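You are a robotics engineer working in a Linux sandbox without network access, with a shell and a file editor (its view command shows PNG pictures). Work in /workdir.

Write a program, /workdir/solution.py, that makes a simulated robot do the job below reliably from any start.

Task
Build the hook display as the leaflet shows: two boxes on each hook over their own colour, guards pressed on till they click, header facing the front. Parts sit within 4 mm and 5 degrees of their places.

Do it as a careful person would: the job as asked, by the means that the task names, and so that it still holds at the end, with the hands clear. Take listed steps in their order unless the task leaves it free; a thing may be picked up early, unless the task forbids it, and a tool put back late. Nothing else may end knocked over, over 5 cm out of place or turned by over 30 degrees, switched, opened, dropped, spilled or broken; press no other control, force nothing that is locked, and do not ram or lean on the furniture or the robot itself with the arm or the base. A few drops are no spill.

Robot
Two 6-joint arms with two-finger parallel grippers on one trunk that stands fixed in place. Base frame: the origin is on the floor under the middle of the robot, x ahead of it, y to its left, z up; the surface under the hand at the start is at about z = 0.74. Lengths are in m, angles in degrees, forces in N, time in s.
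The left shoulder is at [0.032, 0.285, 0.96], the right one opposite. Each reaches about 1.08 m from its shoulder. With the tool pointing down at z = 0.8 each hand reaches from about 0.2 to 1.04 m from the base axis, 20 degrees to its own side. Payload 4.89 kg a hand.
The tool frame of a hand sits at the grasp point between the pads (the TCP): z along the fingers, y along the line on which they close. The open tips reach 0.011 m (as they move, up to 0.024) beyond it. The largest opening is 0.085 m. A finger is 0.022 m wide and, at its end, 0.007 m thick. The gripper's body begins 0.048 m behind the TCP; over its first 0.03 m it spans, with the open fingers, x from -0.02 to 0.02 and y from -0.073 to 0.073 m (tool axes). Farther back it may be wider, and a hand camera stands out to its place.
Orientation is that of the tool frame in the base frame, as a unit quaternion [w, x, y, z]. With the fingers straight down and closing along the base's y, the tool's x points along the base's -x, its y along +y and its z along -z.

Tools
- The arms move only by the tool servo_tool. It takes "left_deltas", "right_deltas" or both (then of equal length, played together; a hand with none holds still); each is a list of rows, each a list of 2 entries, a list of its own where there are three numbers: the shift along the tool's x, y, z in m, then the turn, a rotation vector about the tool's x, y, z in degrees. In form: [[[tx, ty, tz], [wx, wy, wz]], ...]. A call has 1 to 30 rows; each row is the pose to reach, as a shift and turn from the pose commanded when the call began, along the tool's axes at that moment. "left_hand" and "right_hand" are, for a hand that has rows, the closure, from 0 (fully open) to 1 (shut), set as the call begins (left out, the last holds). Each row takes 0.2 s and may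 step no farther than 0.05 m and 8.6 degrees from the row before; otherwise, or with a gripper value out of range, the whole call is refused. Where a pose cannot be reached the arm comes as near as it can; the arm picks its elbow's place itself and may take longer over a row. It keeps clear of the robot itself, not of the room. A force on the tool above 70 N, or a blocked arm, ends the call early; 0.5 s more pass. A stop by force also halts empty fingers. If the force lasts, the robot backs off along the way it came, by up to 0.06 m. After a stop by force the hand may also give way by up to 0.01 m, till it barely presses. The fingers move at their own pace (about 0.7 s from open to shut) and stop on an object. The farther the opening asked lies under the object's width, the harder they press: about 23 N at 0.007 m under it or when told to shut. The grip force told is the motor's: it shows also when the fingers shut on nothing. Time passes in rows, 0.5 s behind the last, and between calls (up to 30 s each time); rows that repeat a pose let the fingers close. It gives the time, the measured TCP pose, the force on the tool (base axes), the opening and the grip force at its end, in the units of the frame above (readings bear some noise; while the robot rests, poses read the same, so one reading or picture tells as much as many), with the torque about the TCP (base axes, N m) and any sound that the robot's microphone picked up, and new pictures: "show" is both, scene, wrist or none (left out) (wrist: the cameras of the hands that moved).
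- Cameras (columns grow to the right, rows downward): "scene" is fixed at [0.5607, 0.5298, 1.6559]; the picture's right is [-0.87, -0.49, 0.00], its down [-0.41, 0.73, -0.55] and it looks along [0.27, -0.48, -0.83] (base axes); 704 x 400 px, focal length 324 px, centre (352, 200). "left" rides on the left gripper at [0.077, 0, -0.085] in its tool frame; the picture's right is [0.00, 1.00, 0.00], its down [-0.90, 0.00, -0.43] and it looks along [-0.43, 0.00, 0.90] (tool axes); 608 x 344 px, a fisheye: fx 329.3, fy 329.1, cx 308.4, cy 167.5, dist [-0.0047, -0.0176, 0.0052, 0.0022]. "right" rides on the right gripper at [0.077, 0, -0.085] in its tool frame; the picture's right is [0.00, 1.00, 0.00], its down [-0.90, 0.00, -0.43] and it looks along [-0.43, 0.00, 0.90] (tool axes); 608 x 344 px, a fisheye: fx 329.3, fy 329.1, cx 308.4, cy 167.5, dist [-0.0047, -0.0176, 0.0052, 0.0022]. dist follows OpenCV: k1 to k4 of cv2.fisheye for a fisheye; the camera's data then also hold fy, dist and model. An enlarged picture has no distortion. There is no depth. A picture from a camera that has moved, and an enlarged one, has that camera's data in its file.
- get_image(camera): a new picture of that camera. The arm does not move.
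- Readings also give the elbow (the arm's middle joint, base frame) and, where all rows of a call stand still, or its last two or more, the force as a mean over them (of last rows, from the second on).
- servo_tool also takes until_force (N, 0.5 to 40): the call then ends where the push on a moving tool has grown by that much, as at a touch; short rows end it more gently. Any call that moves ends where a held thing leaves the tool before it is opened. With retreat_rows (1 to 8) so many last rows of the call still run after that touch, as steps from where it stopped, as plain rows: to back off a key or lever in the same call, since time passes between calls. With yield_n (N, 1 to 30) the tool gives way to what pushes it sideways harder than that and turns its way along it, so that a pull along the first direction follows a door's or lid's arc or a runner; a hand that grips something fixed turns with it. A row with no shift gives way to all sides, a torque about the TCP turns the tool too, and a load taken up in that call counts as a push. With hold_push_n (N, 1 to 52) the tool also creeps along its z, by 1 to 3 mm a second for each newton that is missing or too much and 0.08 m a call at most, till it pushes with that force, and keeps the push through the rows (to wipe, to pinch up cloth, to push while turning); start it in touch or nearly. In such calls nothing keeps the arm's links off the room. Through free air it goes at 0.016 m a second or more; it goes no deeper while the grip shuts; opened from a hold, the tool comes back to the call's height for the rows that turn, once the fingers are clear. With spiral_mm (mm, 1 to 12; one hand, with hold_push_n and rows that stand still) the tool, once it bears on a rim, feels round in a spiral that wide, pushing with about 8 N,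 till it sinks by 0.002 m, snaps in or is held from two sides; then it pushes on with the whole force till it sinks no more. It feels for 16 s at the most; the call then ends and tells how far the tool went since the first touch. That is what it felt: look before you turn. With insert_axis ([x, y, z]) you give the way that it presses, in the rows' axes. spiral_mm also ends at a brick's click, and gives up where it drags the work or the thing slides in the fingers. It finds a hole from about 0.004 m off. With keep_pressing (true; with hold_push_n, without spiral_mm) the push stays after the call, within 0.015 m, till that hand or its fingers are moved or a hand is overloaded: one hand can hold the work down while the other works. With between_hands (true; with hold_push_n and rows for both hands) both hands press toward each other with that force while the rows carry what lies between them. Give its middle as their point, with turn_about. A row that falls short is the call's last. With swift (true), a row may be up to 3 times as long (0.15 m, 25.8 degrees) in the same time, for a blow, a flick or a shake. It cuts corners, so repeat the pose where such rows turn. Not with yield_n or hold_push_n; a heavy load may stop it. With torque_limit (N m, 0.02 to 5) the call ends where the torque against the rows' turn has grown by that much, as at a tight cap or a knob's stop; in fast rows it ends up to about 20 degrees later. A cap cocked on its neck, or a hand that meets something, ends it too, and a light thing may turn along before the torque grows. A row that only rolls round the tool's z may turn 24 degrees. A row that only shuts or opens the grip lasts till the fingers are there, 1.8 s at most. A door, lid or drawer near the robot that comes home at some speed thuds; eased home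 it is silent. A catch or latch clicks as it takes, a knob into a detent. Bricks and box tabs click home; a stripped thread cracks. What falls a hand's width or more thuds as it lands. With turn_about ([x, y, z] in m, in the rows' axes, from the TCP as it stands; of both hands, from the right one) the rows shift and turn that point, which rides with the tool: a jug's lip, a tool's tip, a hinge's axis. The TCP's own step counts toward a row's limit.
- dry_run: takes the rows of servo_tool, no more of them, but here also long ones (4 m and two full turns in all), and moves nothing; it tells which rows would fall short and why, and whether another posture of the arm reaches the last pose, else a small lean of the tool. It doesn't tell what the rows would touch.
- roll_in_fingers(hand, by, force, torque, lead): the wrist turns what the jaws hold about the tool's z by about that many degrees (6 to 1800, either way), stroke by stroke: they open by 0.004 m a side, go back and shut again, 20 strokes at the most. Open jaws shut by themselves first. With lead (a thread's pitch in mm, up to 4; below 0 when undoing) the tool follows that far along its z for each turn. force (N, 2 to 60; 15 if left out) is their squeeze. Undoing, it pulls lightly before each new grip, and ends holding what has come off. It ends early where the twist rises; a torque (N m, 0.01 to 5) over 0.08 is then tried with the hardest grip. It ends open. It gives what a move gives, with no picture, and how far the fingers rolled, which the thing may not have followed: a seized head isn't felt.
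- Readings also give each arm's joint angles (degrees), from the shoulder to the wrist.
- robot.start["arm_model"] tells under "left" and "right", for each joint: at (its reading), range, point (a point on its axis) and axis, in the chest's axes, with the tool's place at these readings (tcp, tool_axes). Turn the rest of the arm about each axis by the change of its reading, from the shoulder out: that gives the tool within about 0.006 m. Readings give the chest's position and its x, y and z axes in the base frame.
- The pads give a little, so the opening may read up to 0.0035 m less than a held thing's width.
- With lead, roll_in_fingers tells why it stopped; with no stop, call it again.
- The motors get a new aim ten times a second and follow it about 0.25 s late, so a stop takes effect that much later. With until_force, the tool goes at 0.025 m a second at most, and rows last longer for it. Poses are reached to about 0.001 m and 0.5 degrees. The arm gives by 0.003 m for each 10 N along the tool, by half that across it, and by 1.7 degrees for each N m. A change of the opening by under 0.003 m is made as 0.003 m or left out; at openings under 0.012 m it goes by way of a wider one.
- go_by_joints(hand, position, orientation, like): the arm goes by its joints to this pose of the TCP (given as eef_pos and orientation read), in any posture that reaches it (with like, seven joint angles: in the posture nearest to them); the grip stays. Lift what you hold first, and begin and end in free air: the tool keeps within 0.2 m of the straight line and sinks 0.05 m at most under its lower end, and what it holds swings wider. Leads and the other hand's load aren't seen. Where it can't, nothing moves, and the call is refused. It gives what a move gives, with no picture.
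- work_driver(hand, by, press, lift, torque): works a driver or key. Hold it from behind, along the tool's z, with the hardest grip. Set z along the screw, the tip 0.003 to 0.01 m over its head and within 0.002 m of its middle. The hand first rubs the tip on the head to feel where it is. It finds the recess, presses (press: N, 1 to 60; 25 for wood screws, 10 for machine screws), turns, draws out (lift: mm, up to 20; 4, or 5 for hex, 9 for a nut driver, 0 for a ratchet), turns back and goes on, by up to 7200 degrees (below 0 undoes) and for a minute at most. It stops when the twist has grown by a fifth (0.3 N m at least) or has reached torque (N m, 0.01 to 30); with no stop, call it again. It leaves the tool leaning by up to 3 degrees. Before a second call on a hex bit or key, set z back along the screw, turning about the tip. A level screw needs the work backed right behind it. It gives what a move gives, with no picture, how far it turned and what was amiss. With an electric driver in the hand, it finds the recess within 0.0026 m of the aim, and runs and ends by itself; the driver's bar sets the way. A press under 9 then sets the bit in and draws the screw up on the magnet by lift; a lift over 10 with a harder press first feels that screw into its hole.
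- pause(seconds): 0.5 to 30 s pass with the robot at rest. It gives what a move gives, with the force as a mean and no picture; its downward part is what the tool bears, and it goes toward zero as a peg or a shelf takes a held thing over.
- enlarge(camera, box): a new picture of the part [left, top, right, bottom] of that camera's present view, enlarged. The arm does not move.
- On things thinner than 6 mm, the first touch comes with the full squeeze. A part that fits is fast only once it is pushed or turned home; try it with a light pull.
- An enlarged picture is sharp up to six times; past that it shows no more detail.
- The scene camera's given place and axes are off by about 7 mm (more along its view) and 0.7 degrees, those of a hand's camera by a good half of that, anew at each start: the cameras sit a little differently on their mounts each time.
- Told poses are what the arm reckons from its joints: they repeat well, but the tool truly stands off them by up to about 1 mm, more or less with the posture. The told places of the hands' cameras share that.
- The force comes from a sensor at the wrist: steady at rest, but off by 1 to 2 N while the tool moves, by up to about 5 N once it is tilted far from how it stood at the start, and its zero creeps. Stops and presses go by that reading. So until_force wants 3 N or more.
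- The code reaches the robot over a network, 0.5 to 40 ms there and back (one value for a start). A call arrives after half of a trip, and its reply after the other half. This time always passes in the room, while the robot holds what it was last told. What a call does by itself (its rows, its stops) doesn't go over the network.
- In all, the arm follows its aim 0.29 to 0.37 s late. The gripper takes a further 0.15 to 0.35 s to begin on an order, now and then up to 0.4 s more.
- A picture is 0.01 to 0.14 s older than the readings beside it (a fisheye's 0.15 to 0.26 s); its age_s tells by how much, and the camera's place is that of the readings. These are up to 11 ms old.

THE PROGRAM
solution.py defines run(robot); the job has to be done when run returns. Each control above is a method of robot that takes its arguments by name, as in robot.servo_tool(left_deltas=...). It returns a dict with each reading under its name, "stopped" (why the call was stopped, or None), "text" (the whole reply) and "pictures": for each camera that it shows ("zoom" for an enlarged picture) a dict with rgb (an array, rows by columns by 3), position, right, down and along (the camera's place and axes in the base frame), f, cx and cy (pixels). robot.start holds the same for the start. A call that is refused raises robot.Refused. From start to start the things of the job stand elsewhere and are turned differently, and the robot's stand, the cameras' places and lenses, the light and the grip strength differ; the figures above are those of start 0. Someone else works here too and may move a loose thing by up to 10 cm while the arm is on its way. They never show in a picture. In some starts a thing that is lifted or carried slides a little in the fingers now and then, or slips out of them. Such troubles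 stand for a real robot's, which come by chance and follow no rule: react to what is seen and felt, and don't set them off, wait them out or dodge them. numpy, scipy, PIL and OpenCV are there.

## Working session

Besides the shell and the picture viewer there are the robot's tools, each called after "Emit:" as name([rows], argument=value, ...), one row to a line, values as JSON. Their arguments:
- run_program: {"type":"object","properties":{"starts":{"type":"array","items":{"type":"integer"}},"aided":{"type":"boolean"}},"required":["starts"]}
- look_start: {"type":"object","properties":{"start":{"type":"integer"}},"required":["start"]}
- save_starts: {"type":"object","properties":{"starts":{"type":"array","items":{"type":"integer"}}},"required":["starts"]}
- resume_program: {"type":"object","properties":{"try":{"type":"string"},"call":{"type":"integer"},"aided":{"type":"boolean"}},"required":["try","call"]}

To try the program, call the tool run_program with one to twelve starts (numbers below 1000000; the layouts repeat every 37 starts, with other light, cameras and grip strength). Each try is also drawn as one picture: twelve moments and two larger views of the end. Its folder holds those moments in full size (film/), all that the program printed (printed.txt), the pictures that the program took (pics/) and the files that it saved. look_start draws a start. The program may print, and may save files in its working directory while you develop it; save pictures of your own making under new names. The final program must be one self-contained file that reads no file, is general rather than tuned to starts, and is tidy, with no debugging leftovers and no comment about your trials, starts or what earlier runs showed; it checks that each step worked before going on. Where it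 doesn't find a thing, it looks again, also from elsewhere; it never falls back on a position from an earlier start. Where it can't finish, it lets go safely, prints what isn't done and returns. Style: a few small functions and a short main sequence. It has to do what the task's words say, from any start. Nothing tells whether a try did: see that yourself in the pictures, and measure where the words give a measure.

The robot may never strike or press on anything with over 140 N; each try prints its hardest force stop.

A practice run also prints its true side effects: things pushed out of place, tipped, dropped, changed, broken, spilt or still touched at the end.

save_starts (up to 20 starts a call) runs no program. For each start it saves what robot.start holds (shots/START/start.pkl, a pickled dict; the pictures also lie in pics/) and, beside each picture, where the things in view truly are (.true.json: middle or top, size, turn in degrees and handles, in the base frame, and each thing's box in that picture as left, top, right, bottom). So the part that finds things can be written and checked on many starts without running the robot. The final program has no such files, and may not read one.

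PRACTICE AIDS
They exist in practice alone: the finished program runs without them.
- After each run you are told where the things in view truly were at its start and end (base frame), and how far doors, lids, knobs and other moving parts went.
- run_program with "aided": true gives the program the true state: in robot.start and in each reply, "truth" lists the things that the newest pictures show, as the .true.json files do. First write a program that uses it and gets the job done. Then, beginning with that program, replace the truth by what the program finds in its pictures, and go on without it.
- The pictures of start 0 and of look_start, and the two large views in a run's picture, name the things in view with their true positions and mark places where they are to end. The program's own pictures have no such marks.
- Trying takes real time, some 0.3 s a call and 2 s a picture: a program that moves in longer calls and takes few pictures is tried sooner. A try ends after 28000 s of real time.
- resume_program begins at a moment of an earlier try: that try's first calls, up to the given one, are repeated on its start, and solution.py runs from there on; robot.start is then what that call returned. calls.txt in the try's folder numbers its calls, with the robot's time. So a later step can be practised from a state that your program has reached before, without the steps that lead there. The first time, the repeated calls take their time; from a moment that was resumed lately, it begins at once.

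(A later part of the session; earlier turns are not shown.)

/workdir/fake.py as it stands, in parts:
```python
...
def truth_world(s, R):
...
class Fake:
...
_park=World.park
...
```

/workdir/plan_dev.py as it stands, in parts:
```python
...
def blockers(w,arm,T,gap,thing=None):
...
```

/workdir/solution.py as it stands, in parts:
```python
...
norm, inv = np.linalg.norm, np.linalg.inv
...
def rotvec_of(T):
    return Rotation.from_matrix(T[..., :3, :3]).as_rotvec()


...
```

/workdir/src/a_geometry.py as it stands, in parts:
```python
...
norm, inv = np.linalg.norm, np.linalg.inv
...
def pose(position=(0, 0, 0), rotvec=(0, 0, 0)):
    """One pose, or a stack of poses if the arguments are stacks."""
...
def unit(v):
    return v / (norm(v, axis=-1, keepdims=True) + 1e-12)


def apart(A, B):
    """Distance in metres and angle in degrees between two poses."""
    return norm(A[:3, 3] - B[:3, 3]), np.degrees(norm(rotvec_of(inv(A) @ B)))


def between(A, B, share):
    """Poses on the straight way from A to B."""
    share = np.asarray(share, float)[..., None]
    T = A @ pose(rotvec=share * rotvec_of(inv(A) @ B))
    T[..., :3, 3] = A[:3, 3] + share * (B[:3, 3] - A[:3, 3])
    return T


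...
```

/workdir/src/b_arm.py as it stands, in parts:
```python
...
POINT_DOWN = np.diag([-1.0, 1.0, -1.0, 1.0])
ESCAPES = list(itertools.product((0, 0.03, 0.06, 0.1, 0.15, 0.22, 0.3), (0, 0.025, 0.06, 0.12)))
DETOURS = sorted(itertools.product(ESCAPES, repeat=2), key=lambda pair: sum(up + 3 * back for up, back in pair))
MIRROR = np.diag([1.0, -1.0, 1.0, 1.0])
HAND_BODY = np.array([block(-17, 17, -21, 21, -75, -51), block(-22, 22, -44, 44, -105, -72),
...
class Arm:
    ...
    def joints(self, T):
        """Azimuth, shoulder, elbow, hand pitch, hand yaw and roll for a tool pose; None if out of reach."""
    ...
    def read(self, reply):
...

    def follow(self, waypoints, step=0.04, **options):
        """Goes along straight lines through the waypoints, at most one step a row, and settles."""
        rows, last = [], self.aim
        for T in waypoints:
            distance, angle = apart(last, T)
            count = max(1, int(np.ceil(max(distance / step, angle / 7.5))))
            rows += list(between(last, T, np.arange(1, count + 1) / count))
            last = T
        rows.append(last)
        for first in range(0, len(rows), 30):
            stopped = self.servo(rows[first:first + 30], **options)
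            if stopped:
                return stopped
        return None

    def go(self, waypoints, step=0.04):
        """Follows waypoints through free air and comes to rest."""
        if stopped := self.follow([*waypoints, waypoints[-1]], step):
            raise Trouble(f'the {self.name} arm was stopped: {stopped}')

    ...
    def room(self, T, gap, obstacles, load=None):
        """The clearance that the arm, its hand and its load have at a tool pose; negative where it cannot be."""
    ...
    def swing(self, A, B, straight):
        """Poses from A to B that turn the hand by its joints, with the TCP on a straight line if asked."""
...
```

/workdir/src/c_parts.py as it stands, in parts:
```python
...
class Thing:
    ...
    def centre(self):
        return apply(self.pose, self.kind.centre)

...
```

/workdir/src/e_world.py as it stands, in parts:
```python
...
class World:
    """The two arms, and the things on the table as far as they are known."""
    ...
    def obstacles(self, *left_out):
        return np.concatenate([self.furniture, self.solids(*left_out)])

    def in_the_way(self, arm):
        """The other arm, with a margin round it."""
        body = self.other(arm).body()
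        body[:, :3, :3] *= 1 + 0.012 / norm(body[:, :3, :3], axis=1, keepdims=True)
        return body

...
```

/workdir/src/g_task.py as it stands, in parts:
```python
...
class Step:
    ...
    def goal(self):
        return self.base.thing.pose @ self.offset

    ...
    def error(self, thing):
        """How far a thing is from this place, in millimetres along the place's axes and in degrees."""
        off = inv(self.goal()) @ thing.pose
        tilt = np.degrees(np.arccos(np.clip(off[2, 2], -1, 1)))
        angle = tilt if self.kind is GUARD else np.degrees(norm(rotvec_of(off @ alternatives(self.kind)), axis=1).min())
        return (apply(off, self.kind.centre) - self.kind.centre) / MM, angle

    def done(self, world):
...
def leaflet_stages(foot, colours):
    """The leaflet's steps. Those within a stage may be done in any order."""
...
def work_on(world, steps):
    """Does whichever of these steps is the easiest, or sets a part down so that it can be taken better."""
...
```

```bash
cd /workdir && cat > /tmp/t8.py <<'EOF'
import sys; __name__='x'
exec(open('/workdir/fake.py').read())
_route=World.route
def route(s,arm,goal):
    r=_route(s,arm,goal)
    if not r:
        load=arm.grasp@arm.held.kind.cuboids if arm.held else None; ob=np.concatenate([s.obstacles(arm.held),s.in_the_way(arm)])
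        print('  no route',arm.name,bool(arm.held),arm.aim[:3,3],np.degrees(arm.joints(arm.aim)).round(),'%.3f'%arm.room(arm.aim,arm.gap,ob,load),blockers(s,arm,arm.aim,arm.gap),'->',goal[:3,3],np.degrees(arm.joints(goal)).round() if arm.joints(goal) is not None else None,'%.3f'%arm.room(goal,arm.gap,ob,load),blockers(s,arm,goal,arm.gap))
        for T in (arm.aim,goal): print('     ',[(u,b,int(1e3*arm.room(pose([-b,0,u])@T,arm.gap,ob,load))) for u in (0.03,0.06,0.15) for b in (0,0.025,0.06)])
    return r
World.route=route
for s in eval(sys.argv[1]):
    R=Fake(pickle.load(open(f'/workdir/shots/{s}/start.pkl','rb'))); w,foot=truth_world(s,R); LOG=[]; R.w=w; print(s,w.table[:3,3])
    try:
        for arm in w.arms: _park(w,arm)
        for stage in leaflet_stages(foot,('teal','yellow','red')):
            for _ in range(6):
                steps=[st for st in stage if not st.done(w) and any(not t.on_display for t in w.all(st.kind))]
                if steps: work_on(w,steps)
    except Trouble as e: print(e)
EOF
python3 /tmp/t8.py "(0,10,11,12,19)" | uniq | cut -c1-330
```

```text
0 [ 0.8  -0.05  0.74]
  no route left True [0.93 0.   0.81] [-12.  77.  19. -10.  67. 115.] 0.020 header -0 -> [0.81 0.23 0.82] [-11.  52.  64.   5. 114. -77.] 0.022 ok
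      [(0.03, 0, 16), (0.03, 0.025, -8), (0.03, 0.06, -22), (0.06, 0, -1000), (0.06, 0.025, 1), (0.06, 0.06, -21), (0.15, 0, -1000), (0.15, 0.025, 22), (0.15, 0.06, 15)]
      [(0.03, 0, 22), (0.03, 0.025, 22), (0.03, 0.06, 22), (0.06, 0, 22), (0.06, 0.025, 22), (0.06, 0.06, 22), (0.15, 0, 22), (0.15, 0.025, 22), (0.15, 0.06, 22)]
  no route left True [0.93 0.   0.81] [-12.  77.  19. -10.  67. 115.] 0.020 header -0 -> [0.81 0.23 0.82] [-11.  52.  64.   5. 114. -77.] 0.022 ok
      [(0.03, 0, 16), (0.03, 0.025, -8), (0.03, 0.06, -22), (0.06, 0, -1000), (0.06, 0.025, 1), (0.06, 0.06, -21), (0.15, 0, -1000), (0.15, 0.025, 22), (0.15, 0.06, 15)]
      [(0.03, 0, 22), (0.03, 0.025, 22), (0.03, 0.06, 22), (0.06, 0, 22), (0.06, 0.025, 22), (0.06, 0.06, 22), (0.15, 0, 22), (0.15, 0.025, 22), (0.15, 0.06, 22)]
the left arm has no free way
10 [ 0.84 -0.1   0.74]
  no route left True [1.01 0.04 0.81] [ -9.  80.  20. -27.  66.  93.] 0.022 header -0 -> [0.82 0.14 0.82] [-17.  60.  47.   8. 114. -71.] 0.022 ok
      [(0.03, 0, 22), (0.03, 0.025, 22), (0.03, 0.06, 12), (0.06, 0, 22), (0.06, 0.025, 22), (0.06, 0.06, 22), (0.15, 0, -1000), (0.15, 0.025, 22), (0.15, 0.06, 22)]
      [(0.03, 0, 22), (0.03, 0.025, 22), (0.03, 0.06, 22), (0.06, 0, 22), (0.06, 0.025, 22), (0.06, 0.06, 22), (0.15, 0, 22), (0.15, 0.025, 22), (0.15, 0.06, 22)]
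  no route left True [1.01 0.04 0.81] [ -9.  80.  20. -27.  66.  93.] 0.022 header -0 -> [0.82 0.14 0.82] [-17.  60.  47.   8. 114. -71.] 0.022 ok
      [(0.03, 0, 22), (0.03, 0.025, 22), (0.03, 0.06, 12), (0.06, 0, 22), (0.06, 0.025, 22), (0.06, 0.06, 22), (0.15, 0, -1000), (0.15, 0.025, 22), (0.15, 0.06, 22)]
      [(0.03, 0, 22), (0.03, 0.025, 22), (0.03, 0.06, 22), (0.06, 0, 22), (0.06, 0.025, 22), (0.06, 0.06, 22), (0.15, 0, 22), (0.15, 0.025, 22), (0.15, 0.06, 22)]
the left arm has no free way
11 [0.8  0.   0.74]
  no route left True [0.9  0.33 0.81] [ -8.  69.  38.  10. 134. 166.] 0.010 header -0 -> [ 0.84 -0.07  1.  ] [-18.  60.  25.  -8.  66. -70.] 0.010 ok
      [(0.03, 0, 6), (0.03, 0.025, 12), (0.03, 0.06, 19), (0.06, 0, 12), (0.06, 0.025, 8), (0.06, 0.06, 15), (0.15, 0, 19), (0.15, 0.025, 21), (0.15, 0.06, 13)]
      [(0.03, 0, 22), (0.03, 0.025, 22), (0.03, 0.06, 22), (0.06, 0, -1000), (0.06, 0.025, 22), (0.06, 0.06, 22), (0.15, 0, -1000), (0.15, 0.025, -1000), (0.15, 0.06, 22)]
  no route left True [0.9  0.33 0.81] [ -8.  69.  38.  10. 134. 166.] 0.010 header -0 -> [ 0.84 -0.07  1.  ] [-18.  60.  25.  -8.  66. -70.] 0.010 ok
      [(0.03, 0, 6), (0.03, 0.025, 12), (0.03, 0.06, 19), (0.06, 0, 12), (0.06, 0.025, 8), (0.06, 0.06, 15), (0.15, 0, 19), (0.15, 0.025, 21), (0.15, 0.06, 13)]
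      [(0.03, 0, 22), (0.03, 0.025, 22), (0.03, 0.06, 22), (0.06, 0, -1000), (0.06, 0.025, 22), (0.06, 0.06, 22), (0.15, 0, -1000), (0.15, 0.025, -1000), (0.15, 0.06, 22)]
the left arm has no free way
12 [ 0.8  -0.05  0.74]
  no route left True [0.94 0.1  0.82] [ -3.  72.  29.  -4.  55. -84.] 0.022 yellow box -0 -> [ 0.72 -0.05  0.87] [-31.  44.  85. -31. 107.  26.] 0.012 ok
      [(0.03, 0, 22), (0.03, 0.025, 22), (0.03, 0.06, 14), (0.06, 0, 22), (0.06, 0.025, 22), (0.06, 0.06, 15), (0.15, 0, -1000), (0.15, 0.025, 22), (0.15, 0.06, 22)]
      [(0.03, 0, 12), (0.03, 0.025, 22), (0.03, 0.06, 22), (0.06, 0, 12), (0.06, 0.025, 22), (0.06, 0.06, 22), (0.15, 0, 22), (0.15, 0.025, 22), (0.15, 0.06, 22)]
the left arm has no free way
19 [ 0.8  -0.1   0.74]
  no route left True [ 0.97 -0.03  0.81] [-12.  81.  18. -24.  63.  85.] 0.017 header -0 -> [0.81 0.22 0.82] [-12.  53.  63.   6. 114. -77.] 0.022 ok
      [(0.03, 0, 22), (0.03, 0.025, 22), (0.03, 0.06, -8), (0.06, 0, -1000), (0.06, 0.025, 22), (0.06, 0.06, -8), (0.15, 0, -1000), (0.15, 0.025, 22), (0.15, 0.06, 22)]
      [(0.03, 0, 22), (0.03, 0.025, 22), (0.03, 0.06, 22), (0.06, 0, 22), (0.06, 0.025, 22), (0.06, 0.06, 22), (0.15, 0, 22), (0.15, 0.025, 22), (0.15, 0.06, 22)]
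  no route left True [ 0.97 -0.03  0.81] [-12.  81.  18. -24.  63.  85.] 0.017 header -0 -> [0.81 0.22 0.82] [-12.  53.  63.   6. 114. -77.] 0.022 ok
      [(0.03, 0, 22), (0.03, 0.025, 22), (0.03, 0.06, -8), (0.06, 0, -1000), (0.06, 0.025, 22), (0.06, 0.06, -8), (0.15, 0, -1000), (0.15, 0.025, 22), (0.15, 0.06, 22)]
      [(0.03, 0, 22), (0.03, 0.025, 22), (0.03, 0.06, 22), (0.06, 0, 22), (0.06, 0.025, 22), (0.06, 0.06, 22), (0.15, 0, 22), (0.15, 0.025, 22), (0.15, 0.06, 22)]
the left arm has no free way
```

```bash
cd /workdir && python3 - <<'EOF'
p='src/b_arm.py'; s=open(p).read()
a=s.index('    def route(')
s=s[:a]+'''    def route(self, start, goal, gap, obstacles, load=None, margin=0.016):
        """The lowest free way from start to goal as a list of poses, or None. It may rise and draw in at both ends."""
        ends = [(T[:3, 3], self.room(T, gap, obstacles, load)) for T in (start, goal)]

        def free(T):
            wanted = min(margin, *(room + 0.2 * norm(T[:3, 3] - p) for p, room in ends)) - 0.002
            return self.room(T, gap, obstacles, load) >= max(wanted, -0.01)

        def passable(poses):
            return (poses and all(map(free, poses[::4])) and all(map(free, poses))
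                    and np.abs(np.diff([self.joints(T) for T in poses], axis=0)).max(initial=0) < 0.45)

        @functools.cache
        def escapes(end, up):
            T = (start, goal)[end]
            share = np.linspace(0, 1, 2 + int(up / 0.025))[:, None]
            inward = unit((self.base - T[:3, 3]) * [1, 1, 0])
            ways = (list(pose(share * up * Z + share ** 2 * back * inward) @ T) for back in (0, 0.02, 0.04, 0.08, 0.14, 0.2))
            return list(itertools.islice(filter(passable, ways), 2))

        for rises in sorted(itertools.product(RISES, repeat=2), key=sum):
            for out, home, straight in itertools.product(escapes(0, rises[0]), escapes(1, rises[1]), (True, False)):
                if passable(across := self.swing(out[-1], home[-1], straight)):
                    return out + across + home[::-1]
        return self.route(start, goal, gap, obstacles, load, margin / 2) if margin > 0.005 else None
'''
a=s.index('ESCAPES ='); b=s.index('MIRROR =')
s=s[:a]+'RISES = (0, 0.03, 0.07, 0.12, 0.18, 0.25, 0.33)\n'+s[b:]
s=s.replace('''            distance, angle = apart(last, T)
            count = max(1, int(np.ceil(max(distance / step, angle / 7.5))))
            rows += list(between(last, T, np.arange(1, count + 1) / count))
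            last = T
        rows.append(last)
''','''            distance, angle = apart(last, T)
            count = int(np.ceil(max(distance / step, angle / 7.5) - 1e-6))
            rows += list(between(last, T, np.arange(1, count + 1) / count)) if count else []
            last = T
        rows += [last] * settle
''').replace("def follow(self, waypoints, step=0.04, **options):","def follow(self, waypoints, step=0.04, settle=1, **options):").replace("self.follow([*waypoints, waypoints[-1]], step)","self.follow(waypoints, step, settle=2)")
open(p,'w').write(s)
EOF
export OMP_NUM_THREADS=1 OPENBLAS_NUM_THREADS=1; (python3 fake.py "range(20)" > /tmp/o0 2>&1 &  python3 fake.py "range(20)" flip > /tmp/o1 2>&1; wait); sed -E 's/^([0-9]+ [0-9]+s [0-9]+ [0-9]+) .*gua [lr] g[0-9]+ c[0-9.]+/\1/' /tmp/o0 /tmp/o1 | tr '\n' '|'
```

```text
0 14s 249 1652; hea l g203 c3.2; (DOWN); hea l g14 c1.1|1 10s 236 1577; hea l g350 c2.7|2 13s 253 1710; hea l g8 c3.3; (DOWN); hea l g14 c1.3|3 12s 237 1570; hea l g16 c2.3|4 13s 252 1733; hea l g20 c4.8; (DOWN); hea r g44 c3.6|5 11s 238 1645; hea l g14 c1.0|6 13s 263 1715; hea l g36 c3.4; (DOWN); hea l g112 c1.4|7 10s 236 1579; hea l g14 c1.0|8 10s 240 1658; hea l g56 c1.6|9 13s 250 1673; hea l g32 c3.9; (DOWN); hea l g56 c1.6|10 16s 251 1695; hea l g402 c5.7; (DOWN); hea l g56 c1.8|11 16s 248 1618; hea l g418 c7.4|12 16s 237 1590; hea r g51 c2.8|13 incomplete|14 12s 250 1703; hea l g7 c1.8; (DOWN); hea l g56 c1.8|15 16s 251 1670; hea r g394 c4.9|16 13s 249 1675; hea r g42 c1.2|17 14s 236 1589; hea l g115 c5.8|18 12s 242 1708; hea l g112 c1.7|19 15s 256 1778; hea l g10 c4.8; (DOWN); hea l g14 c1.3|0 11s 234 1533; hea l g112 c2.0|1 14s 251 1706; hea l g400 c4.6; (DOWN); hea l g56 c1.8|2 11s 239 1603; hea l g16 c2.3|3 14s 236 1580; hea l g218 c5.0|4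 12s 253 1755; hea l g12 c5.6; (DOWN); hea r g44 c3.6|5 13s 238 1656; hea l g220 c4.9|6 11s 249 1615; hea l g116 c3.7|7 12s 236 1592; hea l g220 c5.0|8 11s 241 1676; hea l g64 c4.2|9 13s 250 1704; hea l g38 c4.5; (DOWN); hea l g56 c1.6|10 12s 236 1587; hea r g469 c3.1|11 13s 247 1590; hea l g21 c1.0|12 16s 251 1701; hea l g400 c4.9; (DOWN); hea l g14 c1.1|13 incomplete|14 10s 236 1607; hea l g56 c1.5|15 15s 249 1654; hea l g22 c3.1|16 18s 264 1819; hea r g112 c1.5; (DOWN); hea l g63 c3.6|17 13s 236 1584; hea l g56 c1.2|18 15s 256 1834; hea l g203 c2.9; (DOWN); hea l g14 c1.3|19 12s 243 1678; hea r g392 c2.2|
```

```bash
cd /workdir && cat > src/z_debug.py <<'EOF'


# ================================================================ development overlay (not part of the final program)
import pickle, time as _time, traceback
np.set_printoptions(precision=1, suppress=True, linewidth=200)
_D = dict(calls=0, truth={}, shots=[], clock=0, t0=_time.time())
_NAMES = {'teal box': 'lens wipes box', 'yellow box': 'shoe wipes box', 'red box': 'stain wipes box', 'panel': 'peg panel',
          'hook': 'display hook', 'guard': 'tip guard', 'header': 'header sign', 'foot': 'display foot'}
def _log(*a): print('%3d %3.0fs' % (_D['calls'], _D['clock']), *a)
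def _terr(thing):
    T = [t for t in _D.get('last') or [] if t['name'] == _NAMES.get(thing.kind.name, thing.kind.name)]
    if not T: return ''
    t = min(T, key=lambda t: norm(thing.centre() - t['centre']))
    return 'truth-err %s tilt %s' % ((thing.centre() - t['centre']) * 1e3, t['tilt'])
class _Robot:
    def __init__(s, robot): s.r = robot; s.start = robot.start; s.Refused = robot.Refused
    def __getattr__(s, name):
        def call(**k):
            r = getattr(s.r, name)(**k); _D['calls'] += 1; _D['clock'] = r.get('clock', _D['clock'])
            if r.get('truth'): _D['last'] = r['truth']
            if name == 'enlarge': _D['pic'] = r['pictures']['zoom']
            if r.get('stopped'): _log('   stopped:', r['stopped'][:150])
            if 'heard:' in r['text']: _log('   heard:', r['text'].partition('heard:')[2][:60].split('\n')[0])
            return r
        return call
_picture = World.picture
def _p(s, arm, points=None):
    v = _picture(s, arm, points); v.no = _D['calls']
    _D['shots'].append(dict(no=v.no, arm=arm.name, pic={k: x for k, x in _D['pic'].items() if k != 'rgb'}, body=v.robot_body, balance=arm.white_balance,
        errors={a.name: a.mount_error for a in s.arms}, tools={a.name: a.tool for a in s.arms}, gaps={a.name: a.gap for a in s.arms}, furniture=s.furniture, table=s.table,
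        things=[(t.kind.name, t.pose, t.on_display, any(a.held is t for a in s.arms)) for t in s.things], truth=_D.get('last')))
    return v
World.picture = _p
_fit = fit
def fit(*a, **k):
    r = _fit(*a, **k); _D['q'] = r[1]; return r
_refit = World.refit
def _r(s, thing, views, spread, frame=None):
    before = thing.pose.copy(); c = thing.centre(); ok = _refit(s, thing, views, spread, frame)
    if len(views) < 6 or not ok:
        _log('   refit', thing.kind.name, [v.no for v in views], 'q %.2f' % _D['q'], 'ok' if ok else 'FAILED', 'moved', (thing.centre() - c) * 1e3, np.degrees(rotvec_of(thing.pose @ inv(before))), _terr(thing))
    return ok
World.refit = _r
def _wrap(name, before=None, after=None):
    f = globals()[name]
    def g(*a, **k):
        if before: before(*a, **k)
        r = f(*a, **k)
        if after: after(r, *a, **k)
        return r
    globals()[name] = g
_wrap('pick_up', lambda w, p, *a: _log('PICK', p.thing.kind.name, p.arm.name, 'grip', [g is p.grip for g in GRIPS[p.thing.kind]].index(True), 'cost %.1f' % p.cost, p.thing.centre() * 1e3),
      lambda r, w, p, *a: _log('   gap %.1f' % (p.arm.gap * 1e3), 'force', p.arm.force))
_wrap('set_down', lambda *a: _log('SET DOWN'))
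_wrap('lower_in', None, lambda r, w, arm, way: _log('   lowered', r, (inv(way[-1]) @ arm.held.pose)[:3, 3] * 1e3, 'force', arm.force))
_wrap('put_in_place', None, lambda r, w, step, p: _log('PLACED', step.name, step.error(p.thing)[0], '%.1f deg' % step.error(p.thing)[1], 'done' if step.done(w) else 'NOT DONE'))
_wrap('turn_print_forward', None, lambda r, *a: _log('print evidence %.3f' % r))
_wrap('survey', None, lambda r, w: _log('SURVEY', r[1], [t.kind.name[:3] for t in w.things], [a.mount_error * [1e3, 1e3, 1e3, 57, 57, 57] for a in w.arms]))
_wrap('look_again', lambda *a: _log('LOOK AGAIN'), lambda r, w: _log('   now', [(t.kind.name, (t.centre() * 1e3).astype(int).tolist()) for t in w.things if not t.on_display]))
_carry = carry
def carry(arm, places, **k):
    r = _carry(arm, places, **k)
    if arm.held and arm.held.kind is GUARD: _log('     guard', arm.held.pose[:3, 3] * 1e3, arm.force)
    return r
_run = run
def run(robot):
    try: _run(_Robot(robot))
    except Exception: traceback.print_exc(file=__import__('sys').stdout)
    _log('END, real time %.0f' % (_time.time() - _D['t0']))
    pickle.dump(_D['shots'], open('shots.pkl', 'wb'))
EOF
cat > mk.sh <<'EOF'
#!/bin/bash
# mk.sh [final] : builds solution.py from src/
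cd /workdir; if [ "$1" = final ]; then cat src/[a-h]_*.py > solution.py; else cat src/[a-h]_*.py src/z_debug.py $1 > solution.py; fi; python3 -m py_compile solution.py && wc -l solution.py
EOF
chmod +x mk.sh; ./mk.sh
```

```text
1425 solution.py
```

Emit:
run_program(starts=[1], aided=true)

```text
start 1: the program ran to its end; ended at 642 s after 352 calls; force stops 0; side effects: none; picture: runs/015_start1/film.png
truly, at the start (base frame, m): peg panel middle [1.012, -0.428, 0.835], turned -103.0 degrees; header sign middle [1.042, 0.027, 0.768], turned -66.0 degrees; display hook middle [0.878, -0.357, 0.779], turned -90.0 degrees; lens wipes box middle [0.726, 0.152, 0.787], turned -90.0 degrees; lens wipes box middle [0.797, 0.193, 0.787], turned -78.0 degrees; display hook middle [0.878, -0.407, 0.779], turned -90.0 degrees; shoe wipes box middle [0.875, 0.315, 0.787], turned -94.0 degrees; shoe wipes box middle [0.904, 0.082, 0.787], turned -118.0 degrees; display hook middle [0.878, -0.457, 0.779], turned -90.0 degrees; stain wipes box middle [0.74, 0.079, 0.787], turned -101.0 degrees; stain wipes box middle [0.945, 0.191, 0.787], turned -119.0 degrees; tip guard middle [0.685, -0.274, 0.75], turned -61.0 degrees; tip guard middle [0.731, -0.288, 0.75], turned 106.0 degrees; tip guard middle [0.784, -0.332, 0.75], turned -80.0 degrees; hook rest middle [0.906, -0.407, 0.768], turned -90.0 degrees; display foot middle [0.845, -0.1, 0.763], turned -90.0 degrees
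truly, at the end (base frame, m): peg panel middle [0.884, -0.1, 0.845], turned -90.0 degrees; header sign middle [0.883, -0.101, 0.949], turned -90.0 degrees; display hook middle [0.845, -0.024, 0.895], turned -90.0 degrees; lens wipes box middle [0.814, -0.024, 0.846], turned -90.0 degrees; lens wipes box middle [0.836, -0.024, 0.847], turned -90.0 degrees; display hook middle [0.845, -0.1, 0.895], turned -90.0 degrees; shoe wipes box middle [0.833, -0.1, 0.847], turned -90.0 degrees; shoe wipes box middle [0.855, -0.1, 0.847], turned -90.0 degrees; display hook middle [0.845, -0.176, 0.895], turned -90.0 degrees; stain wipes box middle [0.814, -0.176, 0.846], turned -90.0 degrees; stain wipes box middle [0.839, -0.176, 0.847], turned -90.0 degrees; tip guard middle [0.801, -0.024, 0.882], turned -91.0 degrees; tip guard middle [0.801, -0.1, 0.883], turned 89.0 degrees; tip guard middle [0.801, -0.176, 0.882], turned -91.0 degrees; display foot middle [0.845, -0.1, 0.763], turned -90.0 degrees; hook display leaflet middle [1.227, -0.005, 0.873], turned -89.0 degrees
t 1.4 [ 783.5 -332.2  750. ]
299 556s    refit guard [299] q 0.71 ok moved [-0.5 -0.4 -0.1] [ 0.2 -0.  -0.1] truth-err [-1.  -0.5 -0.1] tilt 0
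305 565s    gap 17.8 force [ 1.2 -1.2 -0.5]
310 574s    refit panel [309, 310] q 0.78 ok moved [ 0.8 -0.2  1. ] [-0.2 -0.3  0.1] truth-err [ 1.1 -0.1  3. ] tilt 1
310 574s    refit guard [309, 310] q 0.55 ok moved [ 0.6  0.6 -0.5] [-0.4 -1.2 -0.3] truth-err [ 0.3  0.1 -0. ] tilt 92
311 576s      guard [ 787.6 -176.5  884. ] [ 4.  -6.5 -0.5]
312 578s      guard [ 804.4 -175.9  884.5] [ 3.  -6.9 -0.6]
319 591s      guard [ 808.6 -176.3  884.6] [ 2.9 -6.7 -0.8]
320 592s      guard [ 810.5 -176.3  884.4] [ 3.  -6.8 -0.6]
321 593s      guard [ 812.1 -175.9  884.6] [ 1.9 -6.8 -1. ]
322 594s      guard [ 812.7 -175.8  884.6] [-4.  -7.2 -0.4]
323 595s      guard [ 813.2 -176.   884.9] [-5.9 -7.1 -0.4]
324 596s    heard:  snap
324 596s      guard [ 814.4 -175.7  885.1] [-9.6 -6.8  0. ]
325 597s      guard [ 813.6 -175.6  884.7] [ 3.6 -7.7 -0.8]
331 604s    refit panel [330, 331] q 0.78 ok moved [-1.5  0.3 -0.2] [ 0.3 -0.  -0. ] truth-err [-0.4  0.2  2.8] tilt 1
331 604s    refit guard [330, 331] q 0.93 ok moved [ 0.5  0.3 -0.1] [ 1.  -0.4 -1. ] truth-err [0.4 0.3 1.8] tilt 92
331 604s PLACED guard over red [-0.1  0.2 -0.5] 1.1 deg done
331 604s PICK header left grip 350 cost 2.7 [1043.2   27.7  768. ]
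334 612s    refit header [334] q 0.68 ok moved [-0.4  1.8 -0.2] [ 0.6  0.1 -0.6] truth-err [ 0.7  2.5 -0.2] tilt 0
340 621s    gap 4.1 force [-1.9  2.4  0.9]
346 634s    refit panel [345, 346] q 0.94 ok moved [ 0.4 -0.3 -0.1] [0. 0. 0.] truth-err [-0.1 -0.1  2.8] tilt 1
346 634s    refit header [345, 346] q 0.71 ok moved [-0.4 -0.1 -0.8] [-0.6  0.9 -0. ] truth-err [ 0.1  1.6 -0.2] tilt 1
348 638s    lowered True [ 0.2  1.6 -1. ] force [-2.   5.1  2.8]
352 642s    refit panel [351, 352] q 0.87 ok moved [1.6 1.6 0.1] [-0.1  0.4 -0.2] truth-err [1.6 1.4 2.8] tilt 1
352 642s    refit header [351, 352] q 0.69 ok moved [-0.7 -2.8 -0.5] [-1.  -0.2 -0.3] truth-err [ 0.8 -1.1  1.8] tilt 1
352 642s PLACED header [-0.7 -2.8 -0.5] 1.1 deg NOT DONE
Traceback (most recent call last):
  File "solution.py", line 1422, in run
    try: _run(_Robot(robot))
         ~~~~^^^^^^^^^^^^^^^
  File "solution.py", line 1353, in run
    work_on(world, steps)
    ~~~~~~~^^^^^^^^^^^^^^
  File "solution.py", line 1330, in work_on
    raise Trouble(f'no {step.kind.name} has been found')
<run_path>.Trouble: no header has been found
352 642s END, real time 893
```

```bash
cd /workdir && head -120 runs/015_start1/printed.txt | cut -c1-190
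```

```text
 19  42s print evidence 0.197
 35  96s SURVEY ('teal', 'yellow', 'red') ['foo', 'pan', 'hoo', 'pan', 'hea', 'tea', 'tea', 'yel', 'yel', 'red', 'red', 'gua', 'gua', 'gua', 'hoo', 'hoo', 'hoo'] [array([-3.1,  2.7,  4.3, -0
 35  96s PICK panel right grip 0 cost 0.5 [1010.7 -428.   836.9]
 38 106s    refit panel [38] q 0.97 ok moved [ 1.8 -0.5 -0.3] [0.2 0.2 0.2] truth-err [ 0.5 -0.5  1.6] tilt 0
 44 116s    gap 25.5 force [ 0.4 -2.  -3.1]
 49 132s    refit foot [48, 49] q 0.84 ok moved [-0.1  0.6 -0.4] [ 0.  -0.   0.1] truth-err [-0.1  0.8 -0.4] tilt 0
 49 132s    refit panel [48, 49] q 0.97 ok moved [-1.4  0.5 -0.6] [-0.1  0.1  0.2] truth-err [-0.6  1.1  0.4] tilt 1
 51 136s    lowered True [0.5 0.  2.4] force [ 0.2 -3.2  2.3]
 55 140s    refit foot [54, 55] q 0.85 ok moved [-0.1 -0.   0.1] [-0.  -0.2 -0. ] truth-err [-0.2  0.8 -0.2] tilt 0
 55 140s    refit panel [54, 55] q 0.96 ok moved [0.4 0.2 0.6] [ 0.1 -0.  -0. ] truth-err [-0.  1.  1.] tilt 0
 55 140s PLACED panel [-0. -0.  0.] 0.0 deg done
 55 140s PICK hook right grip 0 cost 1.4 [ 877.9 -356.8  779.8]
 58 145s    refit hook [58] q 0.86 ok moved [ 0.6 -0.7 -0.1] [ 0.2 -0.1  0.2] truth-err [ 0.5 -0.4  0.7] tilt 91
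 64 155s    gap 4.4 force [ 0.  -1.1 -2. ]
 69 169s    refit panel [68, 69] q 0.95 ok moved [ 0.3 -1.1  0.2] [-0.1  0.1  0. ] truth-err [ 0.3 -0.2  1.2] tilt 0
 69 169s    refit hook [68, 69] q 0.87 ok moved [ 0.3 -1.  -0.5] [-0.2  0.4 -0.3] truth-err [ 1.1 -1.4  0.1] tilt 90
 71 174s    lowered True [-0.2 -0.1  0.4] force [ 0.  -0.5 -0.4]
 75 177s    refit panel [74, 75] q 0.91 ok moved [-0.8 -0.2  0.1] [ 0.  -0.4 -0.1] truth-err [ 0.5 -0.3  0.3] tilt 0
 75 177s    refit hook [74, 75] q 0.89 ok moved [ 0.6  0.5 -1. ] [ 0.1 -0.5  0.4] truth-err [ 0.7 -0.8 -0.1] tilt 91
 75 177s PLACED hook over teal [ 0.6  0.5 -1. ] 0.6 deg done
 75 177s PICK hook right grip 0 cost 1.2 [ 877.8 -406.7  780.2]
 78 183s    refit hook [78] q 0.86 ok moved [ 0.8 -0.6 -0.2] [0.3 0.3 0.1] truth-err [ 0.6 -0.4  0.9] tilt 91
 84 193s    gap 4.4 force [-0.1 -1.3 -1.8]
 88 199s    refit panel [87, 88] q 0.93 ok moved [0.1 0.1 0.3] [-0.  -0.3  0. ] truth-err [ 0.6 -0.2  0.5] tilt 0
 88 199s    refit hook [87, 88] q 0.82 ok moved [ 0.1 -1.3 -0.7] [ 0.4  0.2 -0.3] truth-err [ 0.5 -0.5 -0. ] tilt 91
 90 204s    lowered True [ 0.3 -0.1  0.6] force [ 1.1 -1.  -0.7]
 94 208s    refit panel [93, 94] q 0.86 ok moved [-0.3  0.2  0.3] [ 0.1 -0.2  0. ] truth-err [ 0.3 -0.1  0.8] tilt 1
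 94 208s    refit hook [93, 94] q 0.89 ok moved [ 0.9  0.5 -1. ] [ 0.1 -0.3 -0. ] truth-err [ 0.3 -0.6  1.1] tilt 92
 94 208s PLACED hook over yellow [ 0.9  0.5 -1. ] 0.4 deg done
 94 208s PICK hook right grip 0 cost 1.2 [ 877.9 -456.8  780. ]
 97 213s    refit hook [97] q 0.95 ok moved [ 0.6 -0.4 -0.2] [ 0.2 -0.   0.2] truth-err [ 0.5 -0.2  0.8] tilt 91
103 223s    gap 4.4 force [-0.4 -1.  -1.3]
107 228s    refit panel [106, 107] q 0.96 ok moved [ 0.7  0.3 -1. ] [0.1 0.4 0. ] truth-err [ 1.   0.2 -0.1] tilt 1
107 228s    refit hook [106, 107] q 0.92 ok moved [ 0.2 -1.1 -1. ] [ 0.2 -0.4 -0.1] truth-err [ 1.2 -0.6  0.2] tilt 92
109 233s    lowered True [ 0.  -0.   0.7] force [ 0.3 -0.7  1.8]
113 236s    refit panel [112, 113] q 0.92 ok moved [-0.1 -0.   0.2] [-0.  -0.1  0.1] truth-err [0.9 0.2 0. ] tilt 1
113 236s    refit hook [112, 113] q 0.95 ok moved [ 0.6  0.4 -0.9] [ 0.1 -0.7 -0. ] truth-err [ 0.9 -0.5  0.5] tilt 92
113 236s PLACED hook over red [ 0.6  0.4 -0.9] 0.7 deg done
113 236s PICK teal box left grip 0 cost 1.9 [796.9 193.5 787. ]
116 243s    refit teal box [116] q 0.87 ok moved [-0.2 -0.1 -0.2] [ 0.3 -0.5 -0.7] truth-err [-0.3  0.4 -0.2] tilt 0
121 251s    gap 49.2 force [ 1.1  1.7 -1.3]
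126 259s    refit panel [125, 126] q 0.97 ok moved [-1.2  0.6  0.4] [-0.1  0.2 -0.1] truth-err [-0.2  0.7  0.4] tilt 1
126 259s    refit teal box [125, 126] q 0.75 ok moved [-0.4 -0.5  0.3] [-0.3  0.3 -0.7] truth-err [-0.2  0.4  0.1] tilt 1
128 266s    lowered True [ 0.4 -0.1  0.4] force [0.6 1.8 2.4]
132 269s    refit panel [131, 132] q 0.96 ok moved [-0.   0.   0.1] [0.1 0.  0. ] truth-err [-0.2  0.8  1.5] tilt 1
132 269s    refit teal box [131, 132] q 0.70 ok moved [0.4 0.  0.7] [ 0.  -0.4 -0.3] truth-err [-0.3  0.5  0.5] tilt 1
132 269s PLACED rear teal box [0.5 0.  0.7] 0.5 deg done
132 269s PICK yellow box left grip 0 cost 2.3 [904.3  82.  787. ]
135 274s    refit yellow box [135] q 0.81 ok moved [-0.2 -0.1 -0. ] [-0.3 -0.6 -0.9] truth-err [ 0.1 -0.1 -0. ] tilt 0
140 282s    gap 49.2 force [-0.5  2.1  0.7]
145 295s    refit panel [144, 145] q 0.95 ok moved [ 0.2  0.2 -0.3] [-0.1  0.  -0. ] truth-err [-0.1  1.   1.3] tilt 1
145 295s    refit yellow box [144, 145] q 0.76 ok moved [-0.5 -0.   0.2] [ 0.1  0.6 -0.1] truth-err [-0.2  0.6  0.2] tilt 0
147 301s    lowered True [-0.4  0.3  0.9] force [0.5 2.2 0.1]
151 304s    refit panel [150, 151] q 0.93 ok moved [0.1 0.3 0. ] [ 0.1 -0.  -0. ] truth-err [0.1 1.2 1.3] tilt 1
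151 304s    refit yellow box [150, 151] q 0.77 ok moved [-0.1 -0.3  0.8] [-0.1 -0.2  0.1] truth-err [-0.4  0.5  0.3] tilt 1
151 304s PLACED rear yellow box [-0.1 -0.3  0.8] 0.3 deg done
151 304s PICK red box left grip 0 cost 2.7 [944.7 190.8 787. ]
154 310s    refit red box [154] q 0.88 ok moved [ 0.2  0.2 -0.5] [-0.3 -0.9  0.5] truth-err [-0.1 -0.  -0.5] tilt 0
159 319s    gap 49.6 force [-0.4  1.5  0.2]
164 333s    refit panel [163, 164] q 0.94 ok moved [-0.5 -0.9  0.4] [-0.  -0.   0.1] truth-err [-0.4  0.3  1.6] tilt 1
164 333s    refit red box [163, 164] q 0.78 ok moved [-0.4 -0.7  0.9] [-0.7  0.3 -2.4] truth-err [0.5 0.3 0.3] tilt 1
166 339s    lowered True [ 0.5 -0.1  1.3] force [0.5 3.  1.8]
170 342s    refit panel [169, 170] q 0.93 ok moved [ 0.3  0.7 -0.2] [0.2 0.  0.1] truth-err [-0.2  1.   1.4] tilt 1
170 342s    refit red box [169, 170] q 0.81 ok moved [-0.4  0.   0.6] [ 0.1 -0.   0.4] truth-err [0.3 0.5 0.3] tilt 1
170 342s PLACED rear red box [-0.3  0.   0.6] 0.4 deg done
170 342s PICK teal box left grip 6 cost 2.9 [727.1 152.2 787. ]
173 348s    refit teal box [173] q 0.93 ok moved [ 1.  -0.2 -0.6] [ 0.1 -0.6 -0.4] truth-err [ 2.   0.  -0.6] tilt 0
178 357s    gap 49.2 force [ 1.9  3.3 -1. ]
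182 364s    refit panel [181, 182] q 0.86 ok moved [ 0.2 -0.5 -0.2] [-0.2  0.2 -0. ] truth-err [0.  0.5 1.2] tilt 1
182 364s    refit teal box [181, 182] q 0.78 ok moved [-1.7  0.   0.7] [-0.  -0.2 -0.7] truth-err [ 0.6  0.8 -0.2] tilt 1
184 368s    lowered True [-0.  -0.   0.5] force [1.5 4.  0.4]
188 372s    refit panel [187, 188] q 0.95 ok moved [-0.6 -0.4  0. ] [ 0.  -0.1 -0.2] truth-err [-0.5  0.1  1.3] tilt 1
188 372s    refit teal box [187, 188] q 0.68 ok moved [0.  0.3 0.7] [ 0.2 -0.7 -0.5] truth-err [-0.4 -0.  -0.3] tilt 2
188 372s PLACED front teal box [0.  0.3 0.7] 0.9 deg done
188 372s PICK yellow box left grip 6 cost 2.3 [875.1 314.8 787. ]
191 377s    refit yellow box [191] q 0.94 ok moved [ 0.6  0.3 -0.6] [ 0.1 -0.6  0.7] truth-err [ 0.8  0.  -0.6] tilt 0
196 386s    gap 49.6 force [ 1.5  3.5 -1.1]
200 392s    refit panel [199, 200] q 0.92 ok moved [ 0.3  0.6 -0.4] [0.  0.1 0.1] truth-err [-0.2  0.7  0.8] tilt 1
200 392s    refit yellow box [199, 200] q 0.81 ok moved [-2.  -0.   0.6] [ 0.2  0.  -1. ] truth-err [ 0.5  0.6 -0.2] tilt 1
202 397s    lowered True [0.2 0.2 0.3] force [1.4 3.6 1. ]
206 400s    refit panel [205, 206] q 0.93 ok moved [-0.  -0.1  0.2] [ 0.2 -0.2  0. ] truth-err [-0.3  0.7  1.1] tilt 1
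206 400s    refit yellow box [205, 206] q 0.78 ok moved [-0.  -0.   0.2] [-0.1 -0.6  0.1] truth-err [-0.1  0.2 -0.9] tilt 2
206 400s PLACED front yellow box [-0.  -0.   0.2] 0.7 deg done
206 400s PICK red box left grip 8 cost 2.8 [740.3  79.5 787. ]
209 405s    refit red box [209] q 0.92 ok moved [ 1.4 -0.7 -0.6] [ 0.1 -0.5  0.5] truth-err [ 1.7 -0.2 -0.6] tilt 0
214 414s    gap 49.2 force [ 1.4  4.2 -0.4]
218 419s    refit panel [217, 218] q 0.92 ok moved [ 0.3  1.3 -0.2] [-0.  0.  0.] truth-err [0.  2.  0.9] tilt 1
218 419s    refit red box [217, 218] q 0.75 ok moved [-1.8  0.9  0.2] [-0.1 -0.4 -1.6] truth-err [ 0.2  1.5 -0. ] tilt 1
220 424s    lowered True [0.3 0.3 0.5] force [ 2.3  4.2 -0.8]
224 427s    refit panel [223, 224] q 0.86 ok moved [-0.4 -1.1  0.3] [-0.   0.1  0.1] truth-err [-0.4  0.9  1.2] tilt 1
224 427s    refit red box [223, 224] q 0.73 ok moved [-0.   0.1  0.9] [ 0.  -0.5 -0.2] truth-err [-0.1  0.3 -0.1] tilt 2
224 427s PLACED front red box [-0.   0.1  0.9] 0.5 deg done
224 427s PICK guard right grip 0 cost 1.6 [ 685.2 -273.6  750. ]
228 442s    refit guard [228] q 0.69 ok moved [-0.6 -0.6 -0. ] [ 0.1  0.1 -1.1] truth-err [-0.4 -0.3 -0. ] tilt 0
234 451s    gap 18.1 force [-0.3 -0.1  0.3]
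239 461s    refit panel [238, 239] q 0.72 ok moved [ 0.4 -1.  -0.2] [ 0.3 -0.1 -0.1] truth-err [ 0.  -0.1  1. ] tilt 1
239 461s    refit guard [238, 239] q 0.62 ok moved [ 0.7 -0.8  2.3] [-1.   0.4  1.1] truth-err [-0.3 -0.6  0.5] tilt 91
240 463s      guard [787.7 -25.  883.2] [ 1.4 -3.2 -1. ]
241 465s      guard [804.1 -24.4 883.7] [-0.6 -3.3  0.7]
248 478s      guard [807.9 -24.1 883.9] [-1.2 -4.4  1.4]
249 478s      guard [810.  -24.5 884. ] [-1.7 -4.7  1.6]
250 480s      guard [811.5 -24.8 884.2] [-1.7 -4.6  2.2]
251 480s      guard [811.9 -24.7 884.3] [-8.1 -6.8  2.7]
252 482s      guard [814.6 -24.5 884.1] [-5.2 -6.6  1.9]
253 483s      guard [814.7 -24.5 884.2] [-9.1 -7.3  2.5]
254 484s    heard:  snap
254 484s      guard [816.1 -24.5 884.6] [-14.5  -7.9   2.3]
255 485s      guard [815.6 -24.6 884.2] [-3.  -5.1  0.1]
261 491s    refit panel [260, 261] q 0.86 ok moved [ 0.1 -0.5  1. ] [-0.2 -0.2 -0.1] truth-err [ 0.1 -0.7  2. ] tilt 1
261 491s    refit guard [260, 261] q 0.64 ok moved [0.2 0.5 0.2] [ 1.7 -1.2 -0.6] truth-err [ 0.4 -0.1  1.3] tilt 92
261 491s PLACED guard over teal [ 0.2  0.5 -0.2] 1.3 deg done
261 491s PICK guard right grip 0 cost 1.5 [ 731.3 -288.2  750. ]
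264 500s    refit guard [264] q 0.68 ok moved [-0.4 -0.4 -0. ] [0.1 0.  0. ] truth-err [-0.1 -0.6 -0. ] tilt 0
270 509s    gap 17.0 force [ 1.7 -1.3 -0.5]
275 519s    refit panel [274, 275] q 0.80 ok moved [ 0.2  0.5 -0.3] [0.5 0.4 0.1] truth-err [ 0.3 -0.1  1.7] tilt 1
275 519s    refit guard [274, 275] q 0.54 ok moved [ 0.6 -0.4  0.7] [-0.9  0.6 -0.2] truth-err [ 0.1 -0.1  0.3] tilt 91
276 521s      guard [ 788.2 -100.1  883.1] [ 3.2 -6.1 -0.2]
277 522s      guard [ 804.2 -100.1  884.3] [ 3.  -6.2 -0.6]
284 536s      guard [809.3 -99.2 884.7] [ 3.4 -6.6 -0.6]
285 537s      guard [810.5 -99.4 884.6] [ 2.9 -6.7 -0.6]
```

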